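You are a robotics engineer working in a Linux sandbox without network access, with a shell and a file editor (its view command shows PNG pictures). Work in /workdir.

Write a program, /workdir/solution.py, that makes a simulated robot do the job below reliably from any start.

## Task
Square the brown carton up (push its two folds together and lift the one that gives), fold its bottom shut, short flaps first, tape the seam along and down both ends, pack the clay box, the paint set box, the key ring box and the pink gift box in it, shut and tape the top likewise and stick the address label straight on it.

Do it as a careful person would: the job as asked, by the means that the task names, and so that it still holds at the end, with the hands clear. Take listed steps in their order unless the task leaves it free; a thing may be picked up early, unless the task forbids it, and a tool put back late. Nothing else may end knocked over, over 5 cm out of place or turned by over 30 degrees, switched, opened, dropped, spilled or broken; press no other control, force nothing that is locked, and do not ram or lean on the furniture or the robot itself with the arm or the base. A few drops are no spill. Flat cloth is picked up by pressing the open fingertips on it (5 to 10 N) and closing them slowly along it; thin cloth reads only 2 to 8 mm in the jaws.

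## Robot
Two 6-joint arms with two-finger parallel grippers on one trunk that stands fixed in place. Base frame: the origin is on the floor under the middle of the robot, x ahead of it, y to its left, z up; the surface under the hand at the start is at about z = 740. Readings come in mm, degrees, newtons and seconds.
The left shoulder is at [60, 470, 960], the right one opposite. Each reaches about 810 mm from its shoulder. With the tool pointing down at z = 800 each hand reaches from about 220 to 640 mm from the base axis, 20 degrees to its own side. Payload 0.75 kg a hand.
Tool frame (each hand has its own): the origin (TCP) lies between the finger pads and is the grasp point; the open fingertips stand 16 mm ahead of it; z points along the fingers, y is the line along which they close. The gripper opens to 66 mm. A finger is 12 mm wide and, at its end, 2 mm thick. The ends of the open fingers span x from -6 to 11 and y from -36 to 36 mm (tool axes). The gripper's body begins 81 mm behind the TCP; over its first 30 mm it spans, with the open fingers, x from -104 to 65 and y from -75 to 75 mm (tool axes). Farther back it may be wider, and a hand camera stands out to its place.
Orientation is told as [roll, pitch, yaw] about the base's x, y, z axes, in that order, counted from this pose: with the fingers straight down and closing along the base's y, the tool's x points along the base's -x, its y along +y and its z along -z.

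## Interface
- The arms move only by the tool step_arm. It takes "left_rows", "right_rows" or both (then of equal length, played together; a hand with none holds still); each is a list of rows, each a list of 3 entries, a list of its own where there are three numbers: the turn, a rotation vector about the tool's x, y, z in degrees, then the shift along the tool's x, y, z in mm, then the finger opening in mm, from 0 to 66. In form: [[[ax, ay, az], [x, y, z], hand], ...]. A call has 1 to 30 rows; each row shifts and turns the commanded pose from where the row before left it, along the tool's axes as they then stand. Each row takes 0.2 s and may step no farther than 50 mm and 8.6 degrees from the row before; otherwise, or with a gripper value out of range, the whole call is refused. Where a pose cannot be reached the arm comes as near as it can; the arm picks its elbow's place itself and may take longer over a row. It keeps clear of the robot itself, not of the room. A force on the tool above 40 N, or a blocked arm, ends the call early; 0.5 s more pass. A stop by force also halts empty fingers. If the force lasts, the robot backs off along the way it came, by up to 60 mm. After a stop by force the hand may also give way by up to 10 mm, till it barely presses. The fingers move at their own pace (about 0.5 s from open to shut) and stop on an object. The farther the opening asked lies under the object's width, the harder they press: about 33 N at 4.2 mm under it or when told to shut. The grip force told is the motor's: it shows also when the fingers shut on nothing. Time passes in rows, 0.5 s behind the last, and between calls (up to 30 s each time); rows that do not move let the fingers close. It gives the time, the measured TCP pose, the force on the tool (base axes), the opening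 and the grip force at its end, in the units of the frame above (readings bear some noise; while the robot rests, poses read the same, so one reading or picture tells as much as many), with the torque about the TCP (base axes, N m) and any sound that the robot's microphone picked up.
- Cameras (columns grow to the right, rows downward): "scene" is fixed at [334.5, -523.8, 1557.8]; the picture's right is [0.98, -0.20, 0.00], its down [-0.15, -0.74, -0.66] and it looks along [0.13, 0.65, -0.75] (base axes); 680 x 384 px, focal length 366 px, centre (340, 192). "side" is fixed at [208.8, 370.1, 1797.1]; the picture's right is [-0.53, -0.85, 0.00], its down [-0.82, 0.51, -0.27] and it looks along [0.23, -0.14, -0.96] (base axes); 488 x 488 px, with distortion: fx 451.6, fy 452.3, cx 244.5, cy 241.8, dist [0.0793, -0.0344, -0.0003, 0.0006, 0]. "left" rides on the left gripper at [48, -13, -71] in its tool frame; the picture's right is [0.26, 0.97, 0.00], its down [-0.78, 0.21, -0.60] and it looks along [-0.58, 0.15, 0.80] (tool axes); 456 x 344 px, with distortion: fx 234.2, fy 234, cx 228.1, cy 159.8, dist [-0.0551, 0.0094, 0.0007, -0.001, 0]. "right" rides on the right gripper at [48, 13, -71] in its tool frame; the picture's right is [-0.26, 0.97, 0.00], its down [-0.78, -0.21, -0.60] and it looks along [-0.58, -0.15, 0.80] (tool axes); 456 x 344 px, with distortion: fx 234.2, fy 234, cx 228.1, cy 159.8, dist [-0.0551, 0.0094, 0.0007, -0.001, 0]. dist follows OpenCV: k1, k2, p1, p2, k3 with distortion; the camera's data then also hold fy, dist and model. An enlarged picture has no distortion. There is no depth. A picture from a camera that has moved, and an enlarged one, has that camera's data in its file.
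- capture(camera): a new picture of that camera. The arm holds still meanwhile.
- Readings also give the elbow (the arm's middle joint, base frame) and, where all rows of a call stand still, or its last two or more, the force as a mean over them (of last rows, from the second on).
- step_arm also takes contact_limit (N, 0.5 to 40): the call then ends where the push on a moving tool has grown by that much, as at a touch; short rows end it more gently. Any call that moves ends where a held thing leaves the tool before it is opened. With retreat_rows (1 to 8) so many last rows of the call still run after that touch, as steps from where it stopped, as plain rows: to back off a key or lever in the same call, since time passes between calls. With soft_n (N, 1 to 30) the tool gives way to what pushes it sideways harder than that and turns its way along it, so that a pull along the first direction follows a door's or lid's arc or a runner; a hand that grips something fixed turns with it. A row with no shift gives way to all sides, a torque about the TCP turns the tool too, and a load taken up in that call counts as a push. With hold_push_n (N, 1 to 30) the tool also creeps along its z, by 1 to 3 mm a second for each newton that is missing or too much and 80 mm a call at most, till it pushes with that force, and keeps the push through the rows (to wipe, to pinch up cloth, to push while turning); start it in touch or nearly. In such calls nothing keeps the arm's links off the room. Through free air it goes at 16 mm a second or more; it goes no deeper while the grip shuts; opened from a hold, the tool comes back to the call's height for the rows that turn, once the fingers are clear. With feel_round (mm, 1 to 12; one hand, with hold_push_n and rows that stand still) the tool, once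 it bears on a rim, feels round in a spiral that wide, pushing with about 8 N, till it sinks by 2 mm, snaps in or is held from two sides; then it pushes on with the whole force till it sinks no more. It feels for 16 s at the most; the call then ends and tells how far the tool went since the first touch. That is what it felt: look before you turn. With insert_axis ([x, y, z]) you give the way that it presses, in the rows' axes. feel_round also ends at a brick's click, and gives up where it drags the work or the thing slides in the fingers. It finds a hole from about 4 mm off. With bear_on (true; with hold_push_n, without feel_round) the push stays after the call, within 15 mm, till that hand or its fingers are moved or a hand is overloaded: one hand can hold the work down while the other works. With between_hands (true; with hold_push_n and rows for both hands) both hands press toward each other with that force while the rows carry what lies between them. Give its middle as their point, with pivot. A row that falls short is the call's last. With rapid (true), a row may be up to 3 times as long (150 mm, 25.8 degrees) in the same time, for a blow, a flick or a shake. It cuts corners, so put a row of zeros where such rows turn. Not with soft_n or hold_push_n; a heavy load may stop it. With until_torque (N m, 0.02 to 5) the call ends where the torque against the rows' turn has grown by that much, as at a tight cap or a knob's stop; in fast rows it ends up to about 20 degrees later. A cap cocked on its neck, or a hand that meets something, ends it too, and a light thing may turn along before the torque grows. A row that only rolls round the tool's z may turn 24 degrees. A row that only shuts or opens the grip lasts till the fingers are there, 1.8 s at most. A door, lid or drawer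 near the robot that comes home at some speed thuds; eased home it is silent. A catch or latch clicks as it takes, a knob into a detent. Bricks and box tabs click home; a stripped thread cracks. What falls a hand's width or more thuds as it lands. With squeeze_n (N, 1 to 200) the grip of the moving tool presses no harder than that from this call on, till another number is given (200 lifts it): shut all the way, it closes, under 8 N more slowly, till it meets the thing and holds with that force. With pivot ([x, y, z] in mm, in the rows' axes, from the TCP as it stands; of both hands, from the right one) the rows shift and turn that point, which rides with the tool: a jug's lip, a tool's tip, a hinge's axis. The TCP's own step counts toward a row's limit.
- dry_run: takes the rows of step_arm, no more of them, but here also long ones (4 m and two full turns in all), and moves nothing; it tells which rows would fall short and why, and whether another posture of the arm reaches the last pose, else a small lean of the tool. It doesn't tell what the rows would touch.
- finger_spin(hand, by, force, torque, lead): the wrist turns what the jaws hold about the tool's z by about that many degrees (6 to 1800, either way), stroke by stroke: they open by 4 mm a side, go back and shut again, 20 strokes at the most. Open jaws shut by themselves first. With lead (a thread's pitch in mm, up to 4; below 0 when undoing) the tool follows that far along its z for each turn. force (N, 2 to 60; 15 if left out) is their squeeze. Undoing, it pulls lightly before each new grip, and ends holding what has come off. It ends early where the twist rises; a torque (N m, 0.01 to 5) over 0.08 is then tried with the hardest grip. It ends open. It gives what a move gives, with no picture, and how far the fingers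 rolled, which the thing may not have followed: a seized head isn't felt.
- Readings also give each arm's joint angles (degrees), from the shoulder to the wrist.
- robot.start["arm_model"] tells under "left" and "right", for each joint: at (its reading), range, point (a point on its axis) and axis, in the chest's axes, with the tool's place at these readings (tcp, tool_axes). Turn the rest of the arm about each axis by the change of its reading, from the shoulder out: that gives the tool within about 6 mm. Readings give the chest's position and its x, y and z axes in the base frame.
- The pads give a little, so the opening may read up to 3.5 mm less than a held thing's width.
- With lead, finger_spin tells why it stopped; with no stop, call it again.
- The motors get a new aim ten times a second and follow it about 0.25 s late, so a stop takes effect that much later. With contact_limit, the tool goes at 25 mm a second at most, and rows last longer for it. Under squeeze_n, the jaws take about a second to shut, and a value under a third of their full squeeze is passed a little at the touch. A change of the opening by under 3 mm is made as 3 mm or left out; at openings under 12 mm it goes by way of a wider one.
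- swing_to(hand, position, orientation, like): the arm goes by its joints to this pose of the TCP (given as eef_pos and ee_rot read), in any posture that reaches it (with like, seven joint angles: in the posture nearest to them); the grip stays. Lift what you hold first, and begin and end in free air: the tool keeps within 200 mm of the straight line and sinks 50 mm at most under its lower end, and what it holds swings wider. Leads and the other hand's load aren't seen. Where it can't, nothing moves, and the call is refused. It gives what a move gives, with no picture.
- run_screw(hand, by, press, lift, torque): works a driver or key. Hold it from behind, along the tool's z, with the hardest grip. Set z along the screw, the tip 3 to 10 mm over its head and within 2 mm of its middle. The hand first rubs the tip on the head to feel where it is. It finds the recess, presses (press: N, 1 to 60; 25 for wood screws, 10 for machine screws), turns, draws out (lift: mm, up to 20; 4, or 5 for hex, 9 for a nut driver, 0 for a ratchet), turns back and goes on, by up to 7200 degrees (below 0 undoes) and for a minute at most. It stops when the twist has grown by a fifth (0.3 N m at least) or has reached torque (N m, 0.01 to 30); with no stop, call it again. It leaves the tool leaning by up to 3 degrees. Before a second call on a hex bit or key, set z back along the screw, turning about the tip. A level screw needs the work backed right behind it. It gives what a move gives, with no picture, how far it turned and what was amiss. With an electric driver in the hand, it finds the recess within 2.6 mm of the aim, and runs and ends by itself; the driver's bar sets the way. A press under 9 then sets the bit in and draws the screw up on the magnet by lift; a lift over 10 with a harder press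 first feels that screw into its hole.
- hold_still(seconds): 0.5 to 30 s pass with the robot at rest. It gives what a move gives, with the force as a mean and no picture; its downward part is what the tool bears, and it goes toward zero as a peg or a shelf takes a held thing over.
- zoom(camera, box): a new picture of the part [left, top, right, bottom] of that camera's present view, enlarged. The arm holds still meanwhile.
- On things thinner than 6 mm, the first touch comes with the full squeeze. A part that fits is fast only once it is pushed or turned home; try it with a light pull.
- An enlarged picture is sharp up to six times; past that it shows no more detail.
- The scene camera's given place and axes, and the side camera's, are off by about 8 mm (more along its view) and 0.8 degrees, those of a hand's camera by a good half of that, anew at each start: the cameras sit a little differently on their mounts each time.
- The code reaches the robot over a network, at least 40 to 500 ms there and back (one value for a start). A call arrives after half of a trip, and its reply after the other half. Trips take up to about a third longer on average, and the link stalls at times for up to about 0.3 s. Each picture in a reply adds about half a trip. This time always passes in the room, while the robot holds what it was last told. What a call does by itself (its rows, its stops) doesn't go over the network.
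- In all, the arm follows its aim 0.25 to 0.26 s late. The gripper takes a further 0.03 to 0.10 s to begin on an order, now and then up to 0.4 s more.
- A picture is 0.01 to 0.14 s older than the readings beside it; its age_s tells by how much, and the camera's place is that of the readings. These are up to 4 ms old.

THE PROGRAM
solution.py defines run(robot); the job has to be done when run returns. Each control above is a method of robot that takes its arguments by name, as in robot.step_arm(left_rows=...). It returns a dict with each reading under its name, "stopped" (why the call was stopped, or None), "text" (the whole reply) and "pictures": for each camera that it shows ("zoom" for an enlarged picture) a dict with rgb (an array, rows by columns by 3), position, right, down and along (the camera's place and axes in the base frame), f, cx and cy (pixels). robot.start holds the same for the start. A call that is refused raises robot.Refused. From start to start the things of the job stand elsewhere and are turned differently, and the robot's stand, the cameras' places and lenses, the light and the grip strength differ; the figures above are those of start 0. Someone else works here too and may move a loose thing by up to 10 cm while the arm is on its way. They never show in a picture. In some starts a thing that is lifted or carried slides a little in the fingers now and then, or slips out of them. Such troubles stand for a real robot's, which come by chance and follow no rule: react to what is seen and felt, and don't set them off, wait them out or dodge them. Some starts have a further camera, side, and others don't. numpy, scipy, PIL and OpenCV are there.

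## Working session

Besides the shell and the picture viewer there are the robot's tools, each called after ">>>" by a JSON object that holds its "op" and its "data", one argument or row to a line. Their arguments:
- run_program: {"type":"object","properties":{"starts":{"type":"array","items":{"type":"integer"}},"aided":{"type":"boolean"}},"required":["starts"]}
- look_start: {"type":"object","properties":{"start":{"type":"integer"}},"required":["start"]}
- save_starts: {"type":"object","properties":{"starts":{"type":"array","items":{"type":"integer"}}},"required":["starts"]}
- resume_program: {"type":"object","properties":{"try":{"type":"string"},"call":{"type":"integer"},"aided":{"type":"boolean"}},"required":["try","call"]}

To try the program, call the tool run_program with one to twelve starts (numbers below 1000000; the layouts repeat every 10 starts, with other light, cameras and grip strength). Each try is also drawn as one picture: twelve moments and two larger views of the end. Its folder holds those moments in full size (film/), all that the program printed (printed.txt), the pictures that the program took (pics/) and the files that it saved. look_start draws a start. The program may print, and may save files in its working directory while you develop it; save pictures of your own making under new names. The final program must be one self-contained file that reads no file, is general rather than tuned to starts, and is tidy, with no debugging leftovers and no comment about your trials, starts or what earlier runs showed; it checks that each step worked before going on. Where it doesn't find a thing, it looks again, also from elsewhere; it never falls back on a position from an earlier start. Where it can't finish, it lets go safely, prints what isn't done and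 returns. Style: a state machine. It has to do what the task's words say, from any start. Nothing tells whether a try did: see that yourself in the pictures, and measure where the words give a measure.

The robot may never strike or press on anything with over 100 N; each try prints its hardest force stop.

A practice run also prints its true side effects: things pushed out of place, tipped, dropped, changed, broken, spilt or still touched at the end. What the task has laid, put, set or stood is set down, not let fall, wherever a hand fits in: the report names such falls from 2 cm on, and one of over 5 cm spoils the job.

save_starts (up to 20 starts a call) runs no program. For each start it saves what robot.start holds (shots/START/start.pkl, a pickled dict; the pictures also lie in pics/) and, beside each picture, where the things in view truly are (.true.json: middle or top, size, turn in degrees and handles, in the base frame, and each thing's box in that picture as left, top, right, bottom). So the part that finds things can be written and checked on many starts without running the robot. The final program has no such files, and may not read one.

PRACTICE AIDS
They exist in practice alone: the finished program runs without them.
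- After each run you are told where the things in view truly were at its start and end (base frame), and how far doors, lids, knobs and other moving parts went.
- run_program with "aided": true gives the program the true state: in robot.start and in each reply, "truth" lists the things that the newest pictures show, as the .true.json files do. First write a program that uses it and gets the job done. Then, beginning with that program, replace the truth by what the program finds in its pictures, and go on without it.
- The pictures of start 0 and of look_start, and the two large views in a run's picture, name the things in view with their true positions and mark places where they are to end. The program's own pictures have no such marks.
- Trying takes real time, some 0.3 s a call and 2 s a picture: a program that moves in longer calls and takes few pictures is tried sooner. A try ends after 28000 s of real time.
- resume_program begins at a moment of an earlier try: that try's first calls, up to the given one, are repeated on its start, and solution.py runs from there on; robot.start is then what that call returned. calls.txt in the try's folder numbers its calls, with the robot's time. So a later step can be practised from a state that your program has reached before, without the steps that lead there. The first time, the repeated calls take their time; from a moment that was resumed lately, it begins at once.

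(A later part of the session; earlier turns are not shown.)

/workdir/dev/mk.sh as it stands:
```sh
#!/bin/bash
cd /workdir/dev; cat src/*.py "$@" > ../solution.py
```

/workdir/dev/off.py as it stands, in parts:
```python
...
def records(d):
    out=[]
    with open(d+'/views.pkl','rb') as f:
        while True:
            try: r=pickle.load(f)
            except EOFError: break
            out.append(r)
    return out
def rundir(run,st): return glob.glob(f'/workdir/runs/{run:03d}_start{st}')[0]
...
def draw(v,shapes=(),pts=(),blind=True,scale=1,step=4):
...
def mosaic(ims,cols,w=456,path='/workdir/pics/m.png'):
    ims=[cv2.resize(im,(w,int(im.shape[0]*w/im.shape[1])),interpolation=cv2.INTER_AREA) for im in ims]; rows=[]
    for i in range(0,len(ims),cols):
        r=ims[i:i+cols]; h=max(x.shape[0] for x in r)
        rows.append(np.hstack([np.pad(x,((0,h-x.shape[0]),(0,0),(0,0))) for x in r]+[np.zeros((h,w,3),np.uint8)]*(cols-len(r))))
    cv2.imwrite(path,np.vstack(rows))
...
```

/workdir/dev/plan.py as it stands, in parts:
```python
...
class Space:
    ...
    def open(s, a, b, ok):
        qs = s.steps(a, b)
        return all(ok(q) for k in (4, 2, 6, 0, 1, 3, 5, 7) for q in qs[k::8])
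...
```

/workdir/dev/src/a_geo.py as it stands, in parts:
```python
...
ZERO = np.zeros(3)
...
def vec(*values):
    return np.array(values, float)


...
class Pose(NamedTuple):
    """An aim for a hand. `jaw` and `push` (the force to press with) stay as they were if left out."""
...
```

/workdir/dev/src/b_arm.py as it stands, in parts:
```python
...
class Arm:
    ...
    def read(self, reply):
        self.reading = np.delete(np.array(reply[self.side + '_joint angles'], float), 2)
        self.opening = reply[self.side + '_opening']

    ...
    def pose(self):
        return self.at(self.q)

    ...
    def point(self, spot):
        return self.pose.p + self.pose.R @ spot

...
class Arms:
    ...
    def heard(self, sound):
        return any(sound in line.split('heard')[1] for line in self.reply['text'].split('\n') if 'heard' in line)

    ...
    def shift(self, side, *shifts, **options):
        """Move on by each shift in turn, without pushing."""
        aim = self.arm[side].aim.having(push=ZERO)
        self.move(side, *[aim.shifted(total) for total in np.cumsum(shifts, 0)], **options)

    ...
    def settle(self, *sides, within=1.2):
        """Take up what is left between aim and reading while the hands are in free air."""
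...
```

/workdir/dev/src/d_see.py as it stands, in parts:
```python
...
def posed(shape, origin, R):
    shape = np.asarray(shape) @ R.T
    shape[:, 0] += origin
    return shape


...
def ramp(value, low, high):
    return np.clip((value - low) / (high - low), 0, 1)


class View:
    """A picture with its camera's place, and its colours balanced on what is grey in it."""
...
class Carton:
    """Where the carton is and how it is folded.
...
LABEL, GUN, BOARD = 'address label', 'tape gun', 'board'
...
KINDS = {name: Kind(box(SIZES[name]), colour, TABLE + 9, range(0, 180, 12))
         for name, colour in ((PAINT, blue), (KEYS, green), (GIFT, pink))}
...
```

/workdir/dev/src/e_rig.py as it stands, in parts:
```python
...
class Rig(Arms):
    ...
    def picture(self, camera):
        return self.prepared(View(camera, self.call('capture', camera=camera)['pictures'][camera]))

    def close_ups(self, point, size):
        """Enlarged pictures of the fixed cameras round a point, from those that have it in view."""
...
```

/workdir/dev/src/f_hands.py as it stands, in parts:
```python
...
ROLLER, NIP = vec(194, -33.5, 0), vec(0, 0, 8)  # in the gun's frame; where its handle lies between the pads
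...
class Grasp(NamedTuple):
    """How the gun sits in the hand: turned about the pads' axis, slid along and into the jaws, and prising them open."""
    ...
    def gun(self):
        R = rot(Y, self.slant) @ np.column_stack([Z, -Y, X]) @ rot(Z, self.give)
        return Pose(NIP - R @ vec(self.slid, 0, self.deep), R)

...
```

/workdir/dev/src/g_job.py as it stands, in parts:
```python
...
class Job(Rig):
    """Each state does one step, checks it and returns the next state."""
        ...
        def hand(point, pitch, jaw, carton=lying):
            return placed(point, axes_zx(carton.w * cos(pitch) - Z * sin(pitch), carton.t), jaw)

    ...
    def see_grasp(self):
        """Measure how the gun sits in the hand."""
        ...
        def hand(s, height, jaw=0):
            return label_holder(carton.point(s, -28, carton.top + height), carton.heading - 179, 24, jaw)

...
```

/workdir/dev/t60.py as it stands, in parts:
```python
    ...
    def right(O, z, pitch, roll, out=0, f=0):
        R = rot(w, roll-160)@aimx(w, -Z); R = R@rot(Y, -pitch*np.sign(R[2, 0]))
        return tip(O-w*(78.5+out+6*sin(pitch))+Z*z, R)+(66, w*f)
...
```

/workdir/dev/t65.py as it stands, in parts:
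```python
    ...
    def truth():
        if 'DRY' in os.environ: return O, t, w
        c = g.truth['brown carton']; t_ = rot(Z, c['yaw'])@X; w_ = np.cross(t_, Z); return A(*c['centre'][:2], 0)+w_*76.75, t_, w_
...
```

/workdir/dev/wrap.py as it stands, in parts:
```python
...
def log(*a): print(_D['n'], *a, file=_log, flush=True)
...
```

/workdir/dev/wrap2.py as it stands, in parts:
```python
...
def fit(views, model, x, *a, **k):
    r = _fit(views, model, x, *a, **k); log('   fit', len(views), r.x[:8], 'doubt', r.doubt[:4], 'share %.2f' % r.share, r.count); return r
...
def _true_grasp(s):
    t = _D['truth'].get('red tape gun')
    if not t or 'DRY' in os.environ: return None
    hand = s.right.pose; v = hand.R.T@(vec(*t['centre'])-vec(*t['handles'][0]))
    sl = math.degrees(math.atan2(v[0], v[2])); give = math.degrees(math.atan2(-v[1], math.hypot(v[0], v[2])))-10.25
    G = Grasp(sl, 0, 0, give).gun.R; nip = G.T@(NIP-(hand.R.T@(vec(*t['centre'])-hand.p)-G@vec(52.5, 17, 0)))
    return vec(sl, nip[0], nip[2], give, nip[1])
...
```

>>> {"op": "resume_program", "data": {
  "try": "096_start20",
  "call": 221,
  "aided": true
}}

```text
start 20: the program ran to its end; ended at 459 s after 58 calls; force stops 0; side effects: carton back bottom is still touched; carton front bottom is still touched; ca gun is still touched; picture: runs/098_start20/film.png
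truly, at the start (base frame, mm): brown carton middle [430.0, 100.0, 742.0], turned -90.0 degrees; clay box middle [522.0, 544.0, 765.0], turned 9.0 degrees; brown carton inside top [385.0, 100.0, 818.0], turned -90.0 degrees; paint set box middle [530.0, 464.0, 763.0], turned 2.0 degrees; key ring box middle [538.0, 385.0, 761.0], turned 12.0 degrees; pink gift box middle [545.0, 305.0, 767.0], turned -1.0 degrees; address label middle [469.0, -250.0, 815.0], turned -90.0 degrees; brown carton back bottom flap middle [341.0, -50.0, 751.0], turned to 0.0 degrees (shut 90.0, open 0.0); brown carton back wall middle [430.0, -50.0, 751.0], turned to 178.0 degrees (shut 90.0, open 0.0); brown carton front bottom flap middle [341.0, 100.0, 742.0], turned to 0.0 degrees (shut 90.0, open 0.0); order ware board middle [529.0, 424.0, 744.0], turned 6.0 degrees; brown carton left bottom flap middle [345.0, 135.0, 748.0], turned to 0.0 degrees (shut 90.0, open 0.0); brown carton left wall middle [430.0, 135.0, 748.0], turned to 2.0 degrees (shut 90.0, open 0.0); brown carton back top flap middle [519.0, -50.0, 751.0], turned to 0.0 degrees (shut 90.0, open 0.0); brown carton front top flap middle [519.0, 100.0, 742.0], turned to 0.0 degrees (shut 90.0, open 0.0); brown carton left top flap middle [515.0, 135.0, 748.0], turned to 0.0 degrees (shut 90.0, open 0.0)
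truly, at the end (base frame, mm): brown carton middle [358.0, -97.0, 866.0], turned -41.0 degrees; clay box middle [522.0, 544.0, 765.0], turned 9.0 degrees; brown carton inside top [408.0, -39.0, 911.0], turned -41.0 degrees; paint set box middle [530.0, 464.0, 763.0], turned 2.0 degrees; key ring box middle [538.0, 385.0, 761.0], turned 12.0 degrees; pink gift box middle [545.0, 305.0, 767.0], turned -1.0 degrees; address label middle [469.0, -250.0, 815.0], turned -90.0 degrees; brown carton left bottom flap middle [352.0, 7.0, 898.0], turned to 112.0 degrees (shut 90.0, open 0.0); brown carton back bottom flap middle [439.0, -15.0, 916.0], turned to 90.9 degrees (shut 90.0, open 0.0); brown carton front bottom flap middle [383.0, -68.0, 916.0], turned to 90.9 degrees (shut 90.0, open 0.0); red tape gun middle [462.0, -74.0, 1077.0], turned -48.0 degrees; brown carton left wall middle [326.0, 32.0, 866.0], turned to 87.2 degrees (shut 90.0, open 0.0); brown carton back wall middle [464.0, 14.0, 866.0], turned to 92.8 degrees (shut 90.0, open 0.0); brown carton right bottom flap middle [470.0, -90.0, 898.0], turned to 112.4 degrees (shut 90.0, open 0.0); brown carton left top flap middle [326.0, 32.0, 781.0], turned to 0.0 degrees (shut 90.0, open 0.0); brown carton right wall middle [496.0, -115.0, 866.0], turned to 87.2 degrees (shut 90.0, open 0.0)
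truly, parts that move: brown carton back bottom flap turns from 90 (shut) to 0 (open) degrees: 0 at the start, 0 to 90.9 on the way, 90.9 at the end; brown carton back wall turns from 90 (shut) to 0 (open) degrees: 178 at the start, 92.8 to 178 on the way, 92.8 at the end; brown carton front bottom flap turns from 90 (shut) to 0 (open) degrees: 0 at the start, 0 to 90.9 on the way, 90.9 at the end; brown carton left bottom flap turns from 90 (shut) to 0 (open) degrees: 0 at the start, 0 to 112.3 on the way, 112 at the end; brown carton left wall turns from 90 (shut) to 0 (open) degrees: 2 at the start, 2 to 87.2 on the way, 87.2 at the end; brown carton back top flap turns from 90 (shut) to 0 (open) degrees: 0 at the start, 0 to 0 on the way, 0 at the end; brown carton front top flap turns from 90 (shut) to 0 (open) degrees: 0 at the start, 0 to 0 on the way, 0 at the end; brown carton left top flap turns from 90 (shut) to 0 (open) degrees: 0 at the start, 0 to 0 on the way, 0 at the end
ended in tape_seam
```

```bash
cd /workdir; grep "EXP\|resumed\|grasp" runs/098*/log.txt | cut -c1-230
```

```text
221 resumed /workdir/runs/096_start20/ck_221_tape_seam_421.8.pkl
225    grasp [ 84.5  -9.4 -15.3   0. ] true [ 82.7  -1.3 -16.2  -0.1   2.7] o 21.6 grip 32.9
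228    EXP land true s -100 w 2 z 11 roll -0.9 lean 1.0 RIP  C[359.0, -97.0, 866.0] y-41.0 t90 lbf=112 Bbf=90 fbf=90 lw=87 Bw=92 rbf=112 rw=87 left 3.205043156048305
231    EXP go true s -91 w 1 z 10 roll -0.9 lean 1.9   C[359.0, -97.0, 866.0] y-41.0 t90 lbf=112 Bbf=90 fbf=90 lw=87 Bw=92 rbf=112 rw=87 left 3.390563590633974
234    EXP go true s -73 w 3 z 11 roll -1.4 lean 1.5 RIP  C[358.0, -97.0, 866.0] y-41.0 t90 lbf=112 Bbf=90 fbf=90 lw=87 Bw=92 rbf=112 rw=87 left 3.390563590633974
237    EXP push 14 true s -71 w 2 z 11 roll -1.4 lean 1.5   C[358.0, -97.0, 866.0] y-41.0 t90 lbf=112 Bbf=90 fbf=90 lw=87 Bw=92 rbf=112 rw=87 left 3.390563590633974
240    EXP push 16 true s -71 w 1 z 11 roll -1.4 lean 1.5   C[358.0, -97.0, 866.0] y-41.0 t90 lbf=112 Bbf=90 fbf=90 lw=87 Bw=92 rbf=112 rw=87 left 3.390563590633974
243    EXP push 18 true s -71 w 1 z 11 roll -1.4 lean 1.5   C[358.0, -97.0, 866.0] y-41.0 t90 lbf=112 Bbf=90 fbf=90 lw=87 Bw=92 rbf=112 rw=87 left 3.390563590633974
246    EXP go true s -54 w 0 z 12 roll -0.6 lean 0.6 RIP  C[358.0, -97.0, 866.0] y-41.0 t90 lbf=112 Bbf=90 fbf=90 lw=87 Bw=92 rbf=112 rw=87 left 3.390563590633974
249    EXP roll 2 true s -54 w 2 z 11 roll 1.1 lean 0.3   C[358.0, -97.0, 866.0] y-41.0 t90 lbf=112 Bbf=90 fbf=90 lw=87 Bw=92 rbf=112 rw=87 left 3.390563590633974
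252    EXP roll 4 true s -52 w 3 z 11 roll 2.8 lean 0.2   C[358.0, -97.0, 866.0] y-41.0 t90 lbf=112 Bbf=90 fbf=90 lw=87 Bw=92 rbf=112 rw=87 left 3.390563590633974
255    EXP roll -2 true s -51 w -1 z 11 roll -2.2 lean 0.6   C[358.0, -97.0, 866.0] y-41.0 t90 lbf=112 Bbf=90 fbf=90 lw=87 Bw=92 rbf=112 rw=87 left 3.390563590633974
258    EXP roll -4 true s -50 w -3 z 11 roll -3.6 lean 0.2   C[358.0, -97.0, 866.0] y-41.0 t90 lbf=112 Bbf=90 fbf=90 lw=87 Bw=92 rbf=112 rw=87 left 3.390563590633974
261    EXP go true s -38 w -3 z 11 roll 0.7 lean 0.1 RIP  C[358.0, -97.0, 866.0] y-41.0 t90 lbf=112 Bbf=90 fbf=90 lw=87 Bw=92 rbf=112 rw=87 left 3.390563590633974
264    EXP lean -4 true s -36 w -5 z 10 roll 1.3 lean -3.5   C[358.0, -97.0, 866.0] y-41.0 t90 lbf=112 Bbf=90 fbf=90 lw=87 Bw=92 rbf=112 rw=87 left 3.390563590633974
267    EXP lean -8 true s -35 w -4 z 10 roll 1.0 lean -7.8   C[358.0, -97.0, 866.0] y-41.0 t90 lbf=112 Bbf=90 fbf=90 lw=87 Bw=92 rbf=112 rw=87 left 3.390563590633974
270    EXP lean 5 true s -31 w -5 z 11 roll 1.0 lean 4.4   C[358.0, -97.0, 866.0] y-41.0 t90 lbf=112 Bbf=90 fbf=90 lw=87 Bw=92 rbf=112 rw=87 left 3.390563590633974
273    EXP lean 10 true s -31 w -6 z 11 roll 1.3 lean 9.6 RIP  C[358.0, -97.0, 866.0] y-41.0 t90 lbf=112 Bbf=90 fbf=90 lw=87 Bw=92 rbf=112 rw=87 left 3.390563590633974
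```

```bash
cd /workdir; cat > /tmp/x.py <<'EOF'
TRUE_GRASP=True
STOP='tape_last_end'
def tape_seam(self):
    c = carton = self.carton
    self.see_grasp()
    def tell(tag):
        r = self.heard('rip'); sn = self.heard('snap'); self.picture(RIGHT); t = _true_grasp(self); G = Grasp(*t[:4]); p = self.right.point(G.point(ROLLER)+G.gun.R@(-Y*t[4]))-c.centre
        gz = self.right.pose.R@G.gun.R
        log('   EXP', tag, 'true s %.0f w %.0f z %.0f roll %.1f lean %.1f' % (p@c.t, p@c.w, p[2]-c.top, math.degrees(math.asin(gz[2,2])), math.degrees(math.asin(-gz[:,0]@c.t))), 'RIP'*r, 'SNAP'*sn)
        return r
    plan = [(0,0),(6,-2),(12,-2),(6,3),(0,3),(-8,3),(18,-2),(-16,-2),(-24,-2),(12,3),(24,-2),(0,-6)]
    for i, (w, roll) in enumerate(plan):
        s = -101+18.3*i
        if i == 5: self.shift(LEFT, ZERO, Z * 40, Z * 20 + carton.w * 170)
        self.carton = Carton(c.stance, *(c.numbers[:2]+c.w[:2]*w), *c.numbers[2:])
        lean = max(0, s/4)
        self.roll((s, 24, lean, ZERO, 0, roll), step=4); self.settle(RIGHT)
        for push in (4, 8, 12):
            self.roll((s, 12, lean, -Z * push, 0, roll), step=3)
            if tell('cell %d w %d roll %d push %d' % (i, w, roll, push)): break
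        self.roll((s, 24, lean, ZERO, 0, roll), step=4)
    self.carton = c
    self.close_ups(c.point(0, 0, c.top), 300)
    return self.tape_last_end
Job.tape_seam = tape_seam
EOF
cd dev; ./mk.sh wrap.py wrap2.py /tmp/x.py
```

```text
(no output)
```

>>> {"op": "resume_program", "data": {
  "try": "096_start20",
  "call": 221,
  "aided": true
}}

```text
start 20: the program ran to its end; ended at 538 s after 113 calls; force stops 0; side effects: ca gun is still touched; picture: runs/099_start20/film.png
truly, at the start (base frame, mm): brown carton middle [430.0, 100.0, 742.0], turned -90.0 degrees; clay box middle [522.0, 544.0, 765.0], turned 9.0 degrees; brown carton inside top [385.0, 100.0, 818.0], turned -90.0 degrees; paint set box middle [530.0, 464.0, 763.0], turned 2.0 degrees; key ring box middle [538.0, 385.0, 761.0], turned 12.0 degrees; pink gift box middle [545.0, 305.0, 767.0], turned -1.0 degrees; address label middle [469.0, -250.0, 815.0], turned -90.0 degrees; brown carton back bottom flap middle [341.0, -50.0, 751.0], turned to 0.0 degrees (shut 90.0, open 0.0); brown carton back wall middle [430.0, -50.0, 751.0], turned to 178.0 degrees (shut 90.0, open 0.0); brown carton front bottom flap middle [341.0, 100.0, 742.0], turned to 0.0 degrees (shut 90.0, open 0.0); order ware board middle [529.0, 424.0, 744.0], turned 6.0 degrees; brown carton left bottom flap middle [345.0, 135.0, 748.0], turned to 0.0 degrees (shut 90.0, open 0.0); brown carton left wall middle [430.0, 135.0, 748.0], turned to 2.0 degrees (shut 90.0, open 0.0); brown carton back top flap middle [519.0, -50.0, 751.0], turned to 0.0 degrees (shut 90.0, open 0.0); brown carton front top flap middle [519.0, 100.0, 742.0], turned to 0.0 degrees (shut 90.0, open 0.0); brown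 carton left top flap middle [515.0, 135.0, 748.0], turned to 0.0 degrees (shut 90.0, open 0.0)
truly, at the end (base frame, mm): brown carton middle [358.0, -96.0, 866.0], turned -41.0 degrees; clay box middle [522.0, 544.0, 765.0], turned 9.0 degrees; brown carton inside top [408.0, -37.0, 911.0], turned -41.0 degrees; paint set box middle [530.0, 464.0, 763.0], turned 2.0 degrees; key ring box middle [538.0, 385.0, 761.0], turned 12.0 degrees; pink gift box middle [545.0, 305.0, 767.0], turned -1.0 degrees; address label middle [469.0, -250.0, 815.0], turned -90.0 degrees; red tape gun middle [323.0, 30.0, 1084.0], turned -28.0 degrees; brown carton back bottom flap middle [439.0, -13.0, 917.0], turned to 90.9 degrees (shut 90.0, open 0.0); brown carton back wall middle [464.0, 16.0, 866.0], turned to 92.8 degrees (shut 90.0, open 0.0); brown carton left bottom flap middle [352.0, 9.0, 899.0], turned to 111.4 degrees (shut 90.0, open 0.0); brown carton left wall middle [326.0, 33.0, 866.0], turned to 87.2 degrees (shut 90.0, open 0.0); brown carton front bottom flap middle [383.0, -67.0, 917.0], turned to 90.8 degrees (shut 90.0, open 0.0); brown carton right bottom flap middle [470.0, -88.0, 899.0], turned to 111.9 degrees (shut 90.0, open 0.0); brown carton back top flap middle [464.0, 16.0, 778.0], turned to -0.4 degrees (shut 90.0, open 0.0); brown carton right wall middle [496.0, -113.0, 866.0], turned to 87.2 degrees (shut 90.0, open 0.0)
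truly, parts that move: brown carton back bottom flap turns from 90 (shut) to 0 (open) degrees: 0 at the start, 0 to 90.9 on the way, 90.9 at the end; brown carton back wall turns from 90 (shut) to 0 (open) degrees: 178 at the start, 92.8 to 178 on the way, 92.8 at the end; brown carton front bottom flap turns from 90 (shut) to 0 (open) degrees: 0 at the start, 0 to 90.9 on the way, 90.8 at the end; brown carton left bottom flap turns from 90 (shut) to 0 (open) degrees: 0 at the start, 0 to 112.3 on the way, 111.4 at the end; brown carton left wall turns from 90 (shut) to 0 (open) degrees: 2 at the start, 2 to 87.2 on the way, 87.2 at the end; brown carton back top flap turns from 90 (shut) to 0 (open) degrees: 0 at the start, -1.7 to 0 on the way, -0.4 at the end; brown carton front top flap turns from 90 (shut) to 0 (open) degrees: 0 at the start, 0 to 0 on the way, 0 at the end; brown carton left top flap turns from 90 (shut) to 0 (open) degrees: 0 at the start, 0 to 0 on the way, 0 at the end
ended in tape_seam
```

```bash
cd /workdir; grep "EXP\|resumed\|grasp\|heard: sn" runs/099*/log.txt | cut -c1-230; ls runs/099*/pics | tail -5
```

```text
221 resumed /workdir/runs/098_start20/ck_221_tape_seam_421.8.pkl
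225    grasp [ 84.5  -9.4 -15.3   0. ] true [ 82.7  -1.3 -16.2  -0.1   2.7] o 21.6 grip 32.9
229    EXP cell 0 w 0 roll 0 push 4 true s -102 w 2 z 11 roll -0.4 lean 1.4  
231    EXP cell 0 w 0 roll 0 push 8 true s -100 w 0 z 11 roll -0.1 lean 0.1 RIP 
238    EXP cell 1 w 6 roll -2 push 4 true s -80 w 9 z 11 roll -2.8 lean 0.2  
240    EXP cell 1 w 6 roll -2 push 8 true s -80 w 7 z 10 roll -2.3 lean -0.3  
242    EXP cell 1 w 6 roll -2 push 12 true s -79 w 6 z 11 roll -2.0 lean -0.7  
249    EXP cell 2 w 12 roll -2 push 4 true s -60 w 13 z 12 roll -2.0 lean -0.6  
251    EXP cell 2 w 12 roll -2 push 8 true s -60 w 13 z 11 roll -1.9 lean -0.7  
253    EXP cell 2 w 12 roll -2 push 12 true s -60 w 11 z 11 roll -1.5 lean -1.2  
260    EXP cell 3 w 6 roll 3 push 4 true s -43 w 5 z 12 roll 3.7 lean -0.7  
261   NOTE heard: snap, rip
262    EXP cell 3 w 6 roll 3 push 8 true s -42 w 3 z 11 roll 4.1 lean -1.1 RIP SNAP
267    EXP cell 4 w 0 roll 3 push 4 true s -24 w -1 z 11 roll 3.3 lean -0.1  
269    EXP cell 4 w 0 roll 3 push 8 true s -21 w -2 z 11 roll 3.3 lean -1.1 RIP 
277    EXP cell 5 w -8 roll 3 push 4 true s -5 w -8 z 12 roll 3.2 lean -1.1  
279    EXP cell 5 w -8 roll 3 push 8 true s -6 w -10 z 12 roll 3.7 lean -0.6 RIP 
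286    EXP cell 6 w 18 roll -2 push 4 true s 13 w 23 z 12 roll -3.5 lean 1.2  
288    EXP cell 6 w 18 roll -2 push 8 true s 15 w 24 z 12 roll -3.6 lean 0.3  
290    EXP cell 6 w 18 roll -2 push 12 true s 13 w 25 z 12 roll -4.0 lean 0.8  
297    EXP cell 7 w -16 roll -2 push 4 true s 32 w -10 z 12 roll -3.7 lean 6.0 RIP 
304    EXP cell 8 w -24 roll -2 push 4 true s 52 w -20 z 12 roll -3.1 lean 10.0 RIP 
309    EXP cell 9 w 12 roll 3 push 4 true s 67 w 16 z 12 roll 1.9 lean 15.2  
311    EXP cell 9 w 12 roll 3 push 8 true s 69 w 18 z 12 roll 1.5 lean 14.8  
313    EXP cell 9 w 12 roll 3 push 12 true s 68 w 17 z 12 roll 1.9 lean 15.2  
318    EXP cell 10 w 24 roll -2 push 4 true s 82 w 27 z 12 roll -2.6 lean 20.6  
320    EXP cell 10 w 24 roll -2 push 8 true s 83 w 30 z 12 roll -3.3 lean 20.3  
322    EXP cell 10 w 24 roll -2 push 12 true s 83 w 28 z 11 roll -2.9 lean 20.7  
326   NOTE heard: snap, rip
327    EXP cell 11 w 0 roll -6 push 4 true s 99 w 1 z 13 roll -6.5 lean 25.9 RIP SNAP
375_side.png
376_zoom.json
376_zoom.png
377_zoom.json
377_zoom.png
```

```bash
cd /workdir; grep -n "fit\|truth" runs/095_start20/log.txt | sed -n 14,24p | cut -c1-200; python - <<'EOF'
import json,glob
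import numpy as np
f=sorted(glob.glob('/workdir/runs/099_start20/pics/*zoom.png'))[-4:]
print(f)
EOF
cd dev; python mos.py 2 600 ../runs/099_start20/pics/37[2367]_zoom.png; ls ../runs/099_start20/pics | tail -14
```

```text
45:102    fit 4 [393.7  -3.2  90.3  69.4   0.    0.    0.    0. ] doubt [0.2 0.3 0.1 0.1] share 0.76 412
46:102    truth C[390.0, -4.0, 742.0] y-90.0 t0 Bw=110 lw=69 rw=69
55:117    fit 4 [388.8  37.  108.3  70.   -0.1   1.    1.3   0.3] doubt [0.3 0.3 0.1 0.2] share 0.69 477
56:117    truth C[307.0, 38.0, 866.0] y-72.0 t90 fbf=0 Bbf=0 lw=70 rw=70 Bw=109
61:128    fit 4 [391.4  20.9 108.8  80.8  -0.7   1.2   1.4  -1.4] doubt [0.2 0.3 0.1 0.2] share 0.71 487
62:128    truth C[311.0, 8.0, 866.0] y-72.0 t90 lbf=-1 fbf=-1 rbf=0 Bbf=0 lw=80 rw=80 Bw=99
67:139    fit 4 [388.1   9.2 110.2  82.8   0.7   1.1   1.8  -1.4] doubt [0.2 0.3 0.1 0.2] share 0.72 479
68:139    truth C[309.0, -8.0, 866.0] y-70.0 t90 lbf=0 fbf=-1 Bbf=0 lw=82 rw=82 Bw=97
75:151    fit 4 [420.9 -33.6 139.2  87.6 108.9  -0.1 100.   -1. ] doubt [0.2 0.2 0.1 0.2] share 0.72 540
76:151    truth C[363.0, -90.0, 866.0] y-41.0 t90 fbf=-1 Bbf=-1 lbf=114 rbf=114 lw=87 Bw=92 rw=87 ftf=0
82:162    fit 3 [420.4 -34.4 139.   88.  102.5  48.4 100.   90.1] doubt [0.2 0.3 0.2 0.3] share 0.69 292
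['/workdir/runs/099_start20/pics/372_zoom.png', '/workdir/runs/099_start20/pics/373_zoom.png', '/workdir/runs/099_start20/pics/376_zoom.png', '/workdir/runs/099_start20/pics/377_zoom.png']
/workdir/runs/099_start20 4 (1200, 1200, 3)
370_right.json
370_right.png
372_zoom.json
372_zoom.png
373_zoom.json
373_zoom.png
374_scene.json
374_scene.png
375_side.json
375_side.png
376_zoom.json
376_zoom.png
377_zoom.json
377_zoom.png
```

```bash
cd /workdir/dev; cat off.py; ls ../runs/099_start20/pics | head -10; python mos.py 2 640 ../runs/099_start20/pics/22[2345]_*.png
```

```text
"""offline helpers: load a run's recorded views"""
import glob,pickle,time,sys,itertools,os,json
exec(''.join(open(f).read() for f in sorted(glob.glob('/workdir/dev/src/[a-y]_*.py'))))
np.set_printoptions(precision=2,suppress=True,linewidth=200)
def records(d):
    out=[]
    with open(d+'/views.pkl','rb') as f:
        while True:
            try: r=pickle.load(f)
            except EOFError: break
            out.append(r)
    return out
def rundir(run,st): return glob.glob(f'/workdir/runs/{run:03d}_start{st}')[0]
def rig_of(d):
    class Rb: start=pickle.load(open(d+'/start.pkl','rb'))
    return Rig(Rb)
def view_of(g,r):
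    p=dict(r['pic']); p['rgb']=cv2.imdecode(p['rgb'],1)
    for a in g.arm.values(): a.read(r['reply'])
    v=g.prepared(View(r['camera'],p)); v.rgb=p['rgb']; v.n=r['n']; v.truth={t['name']:t for t in r['truth']}; return v
def draw(v,shapes=(),pts=(),blind=True,scale=1,step=4):
    im=np.dstack([v.light*3*c for c in (v.blue,v.green,v.red)]).clip(0,255).astype(np.uint8)
    if blind: im[v.blind>0,0]=160
    im=cv2.resize(im,None,fx=scale,fy=scale,interpolation=cv2.INTER_CUBIC)
    cols=[(0,255,0),(255,0,255),(0,255,255),(255,255,0),(0,0,255)]
    for i,sh in enumerate(shapes):
        w,wh,o=outline(sh,v.pose.p,step)
        for u in v.project(points_of(sh,w,wh))*scale:
            if np.abs(u).max()<1e4: cv2.circle(im,(int(u[0]),int(u[1])),0 if scale<1.5 else 1,cols[i%5],-1)
    for p in pts:
        u=v.project(np.asarray(p,float))*scale; cv2.drawMarker(im,(int(u[0]),int(u[1])),(0,0,255),0,8,1)
    cv2.putText(im,f'{getattr(v,"n","")} {v.camera}',(3,12),0,.45,(0,255,255),1)
    return im
def mosaic(ims,cols,w=456,path='/workdir/pics/m.png'):
    ims=[cv2.resize(im,(w,int(im.shape[0]*w/im.shape[1])),interpolation=cv2.INTER_AREA) for im in ims]; rows=[]
    for i in range(0,len(ims),cols):
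        r=ims[i:i+cols]; h=max(x.shape[0] for x in r)
        rows.append(np.hstack([np.pad(x,((0,h-x.shape[0]),(0,0),(0,0))) for x in r]+[np.zeros((h,w,3),np.uint8)]*(cols-len(r))))
    cv2.imwrite(path,np.vstack(rows))
STARTS=list(range(10))+[15,18]
def calibrated(st,run=89):
    d=rundir(run,st); g=rig_of(d); R=records(d); fn=f'/tmp/cal_{run}_{st}.pkl'
    if not os.path.exists(fn):
        V=[view_of(g,r) for r in R if r['state']=='cal']
        T={t['name']:t for r in R for t in r['truth']}['brown carton']
        x0=vec(*T['centre'][:2],T['yaw']+180,2); f=g.fit_errors(V,x0+vec(12,-15,1,0)); print(st,f.x[:3]-x0[:3],round(f.share,2),f.count,g.left.seat,g.right.seat)
        pickle.dump((g.camera_error,{h:(g.arm[h].offset,g.arm[h].seat) for h in SIDES},f.x[:3]),open(fn,'wb'))
    g.camera_error,off,g.x=pickle.load(open(fn,'rb'))
    for h in SIDES: g.arm[h].offset,g.arm[h].seat=off[h]
    g.T={t['name']:t for r in R for t in r['truth']}
    return g,R
def truth_block(t): 
    s=vec(*t['size']); return posed([solid(-s/2,s/2)],vec(*t['centre']),rot(Z,t['yaw']))
BOXN=['clay box','paint set box','key ring box','pink gift box']
261_right.json
261_right.png
262_left.json
262_left.png
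263_zoom.json
263_zoom.png
264_zoom.json
264_zoom.png
268_right.json
268_right.pngTraceback (most recent call last):
  File "/workdir/dev/mos.py", line 24, in <module>
    cv2.imwrite('/workdir/pics/m.png', np.vstack(rows)); print(run, len(ims), np.vstack(rows).shape)
                                       ~~~~~~~~~^^^^^^
    return _nx.concatenate(arrs, 0, dtype=dtype, casting=casting)
           ~~~~~~~~~~~~~~~^^^^^^^^^^^^^^^^^^^^^^^^^^^^^^^^^^^^^^^
ValueError: need at least one array to concatenate
```

View /workdir/dev/pics/m.png

```text
The path /workdir/dev/pics/m.png does not exist. Please provide a valid path.
```

```bash
cd /workdir/dev; python mos.py 2 640 ../runs/099_start20/pics/26[1234]_*.png
```

```text
/workdir/runs/099_start20 4 (1122, 1280, 3)
```

View /workdir/pics/m.png

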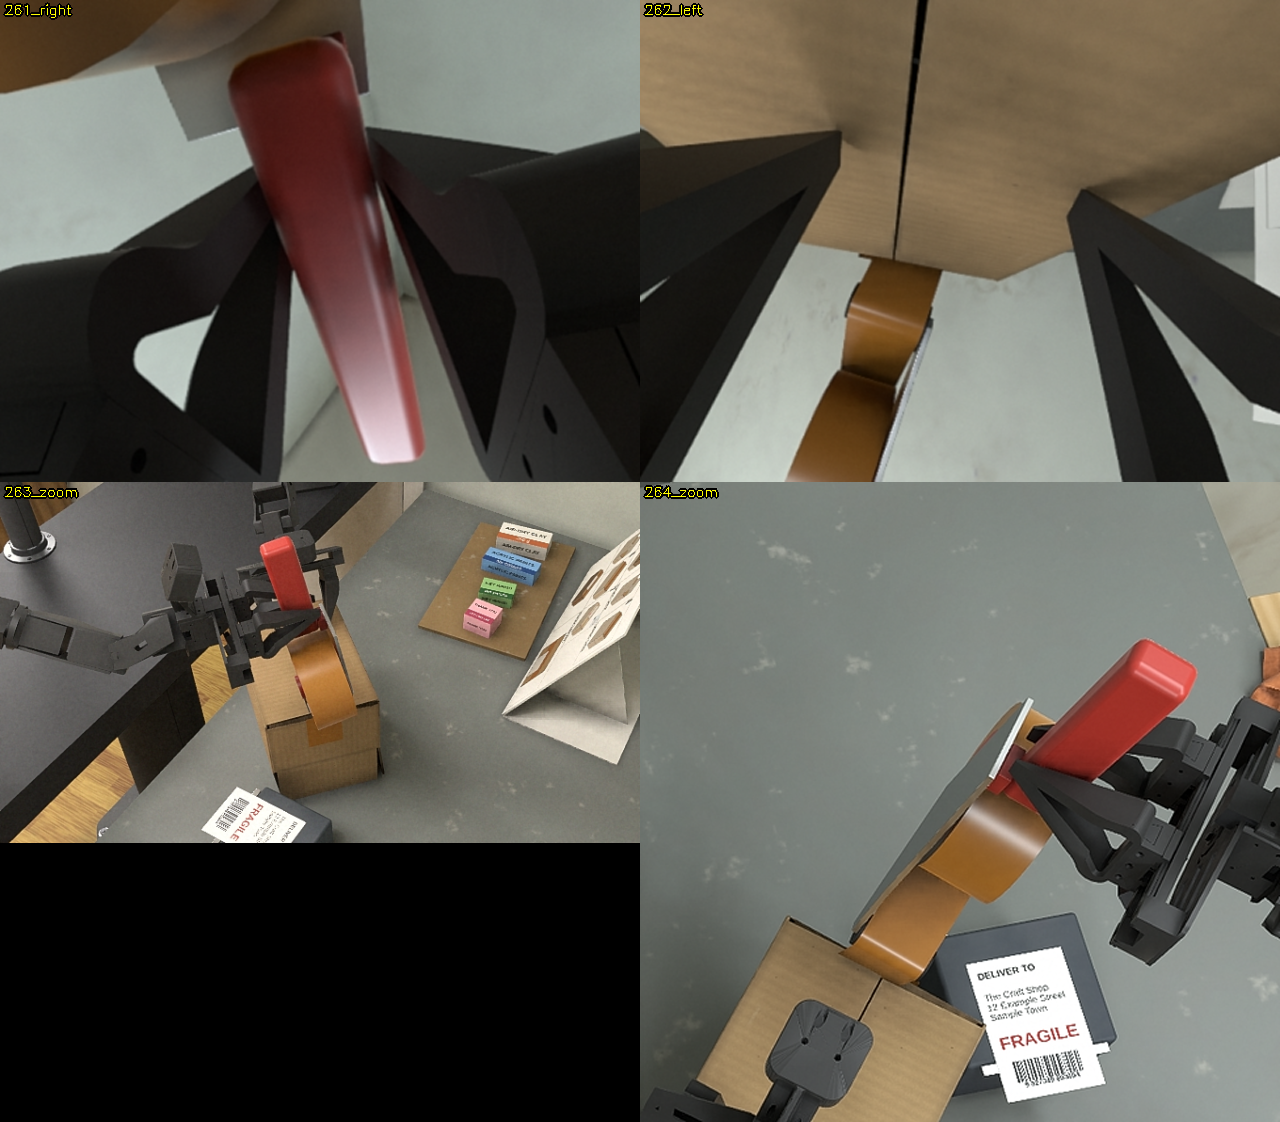

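```bash
cd /workdir/dev
cat > /tmp/g1.py <<'EOF'
exec(open('/workdir/dev/off.py').read())
import types
m=types.ModuleType('_sol'); m.__dict__.update(globals()); sys.modules['_sol']=m
def plain(r):
    p=dict(r['pic']); p['rgb']=cv2.imdecode(p['rgb'],1); v=View(r['camera'],p); v.pose=Pose(*r['pose']); v.blind=cv2.imdecode(r['blind'],0); v.n=r['n']; v.rgb=p['rgb']; v.truth={t['name']:t for t in r['truth']}; v.tool={h:Pose(*x) for h,x in r['tool'].items()}; v.reply=r['reply']; v.state=r['state']; return v
def true_grasp(v):
    t=v.truth['red tape gun']; hand=v.tool[RIGHT]; u=hand.R.T@(vec(*t['centre'])-vec(*t['handles'][0]))
    sl=math.degrees(math.atan2(u[0],u[2])); give=math.degrees(math.atan2(-u[1],math.hypot(u[0],u[2])))-10.25
    G=Grasp(sl,0,0,give).gun.R; nip=G.T@(NIP-(hand.R.T@(vec(*t['centre'])-hand.p)-G@vec(52.5,17,0)))
    return vec(sl,nip[0],nip[2],give,nip[1])
if __name__=='__main__':
    ims=[]
    for d in [rundir(95,s) for s in (20,22,25)]:
        R=[r for r in records(d) if r['state'] in ('tape_first_end','tape_seam') and r['camera']=='right']
        for r in R:
            v=plain(r); t=true_grasp(v); hand=v.tool[RIGHT]
            def model(x):
                gun=Grasp(*x).gun; return posed(KINDS[GUN].shape,hand.p+hand.R@gun.p,hand.R@gun.R)
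            f=fit([v],model,Grasp(),(6,8,3,1),red,(14,9,5,3,3),step=4)
            print(d[-7:],v.n,t,f.x,f.share,f.count)
            ims.append(draw(v,[model(t[:4]),model(f.x)],scale=1.4,step=2))
    mosaic(ims,3,640)
EOF
python /tmp/g1.py
```

```text
start20 180 [ 81.23   2.74 -15.5   -0.36   3.12] [ 85.81  -3.2  -14.26  -1.41] 0.8 44
start20 200 [ 83.68  -0.67 -15.42   0.2    3.06] [ 88.5   -7.63 -14.38  -0.75] 0.4528301886792453 24
start22 167 [82.64  2.33 -9.91  0.55  4.93] [ 85.92  -0.96 -15.13  -0.04] 0.8 12
start22 187 [ 83.     1.49 -11.55   1.24   3.6 ] [ 85.38  -2.52 -15.03  -0.05] 0.7333333333333333 11
start25 167 [83.35  3.38 -6.66  0.54  6.48] [ 86.49   1.98 -15.02   0.03] 0.7 14
start25 182 [83.53  3.03 -8.07  1.11  5.96] [ 85.85   1.38 -15.04   0.06] 0.5909090909090909 13
```

View /workdir/pics/m.png

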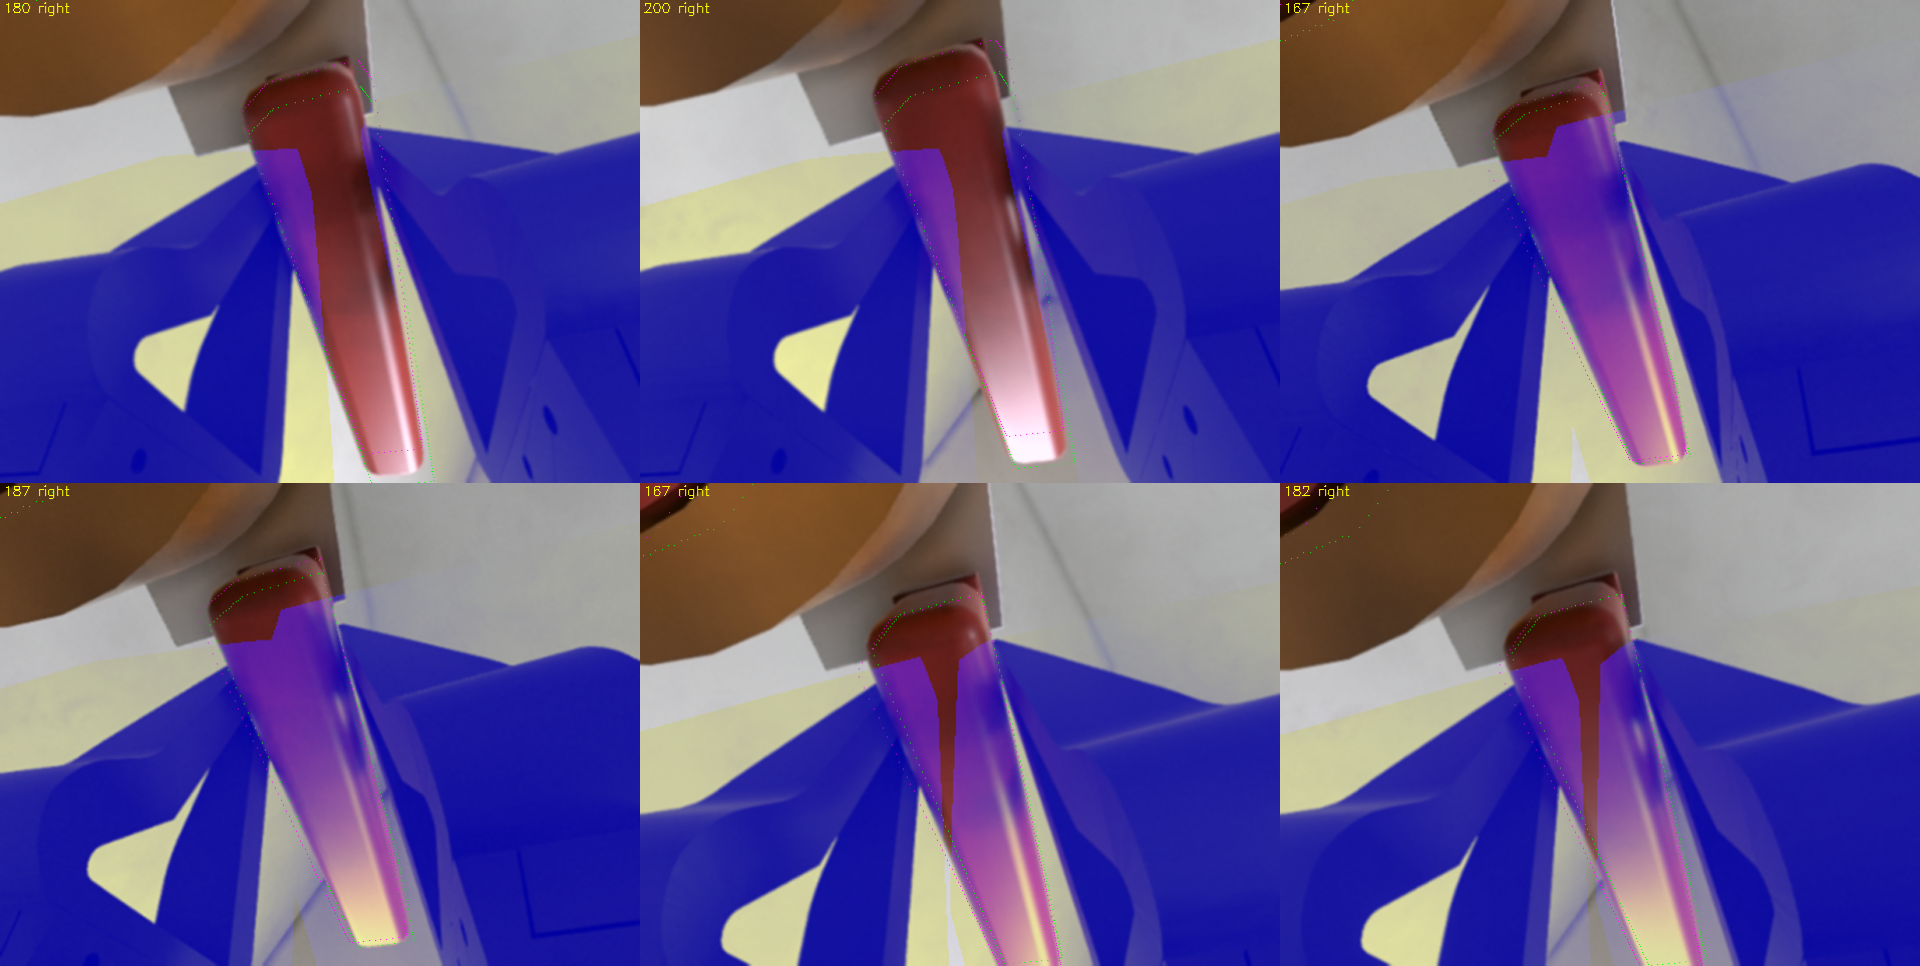

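```bash
cd /workdir/dev; cat >> off.py <<'EOF'
def plain(r):
    p=dict(r['pic']); p['rgb']=cv2.imdecode(p['rgb'],1); v=View(r['camera'],p); v.pose=Pose(*r['pose']); v.blind=cv2.imdecode(r['blind'],0); v.n=r['n']; v.rgb=p['rgb']; v.truth={t['name']:t for t in r['truth']}; v.tool={h:Pose(*x) for h,x in r['tool'].items()}; v.reply=r['reply']; v.state=r['state']; return v
def true_grasp(v):
    t=v.truth['red tape gun']; hand=v.tool[RIGHT]; u=hand.R.T@(vec(*t['centre'])-vec(*t['handles'][0]))
    sl=math.degrees(math.atan2(u[0],u[2])); give=math.degrees(math.atan2(-u[1],math.hypot(u[0],u[2])))-10.25
    G=Grasp(sl,0,0,give).gun.R; nip=G.T@(NIP-(hand.R.T@(vec(*t['centre'])-hand.p)-G@vec(52.5,17,0)))
    return vec(sl,nip[0],nip[2],give,nip[1])
def heat(a,lo,hi): return cv2.applyColorMap((np.nan_to_num(ramp(a,lo,hi))*255).astype(np.uint8),cv2.COLORMAP_TURBO)
EOF
cat > /tmp/g2.py <<'EOF'
exec(open('/workdir/dev/off.py').read())
ims=[]
for d in [rundir(95,s) for s in (20,22,25)]:
    R=[r for r in records(d) if r['state'] in ('tape_first_end','tape_seam') and r['camera'] in ('left','scene')]
    V=[plain(r) for r in R]
    ims+=[draw(v,blind=False) for v in V]+[heat(v.red-v.blue,0,.6) for v in V]
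mosaic(ims,4,400)
EOF
python /tmp/g2.py
```

```text
(no output)
```

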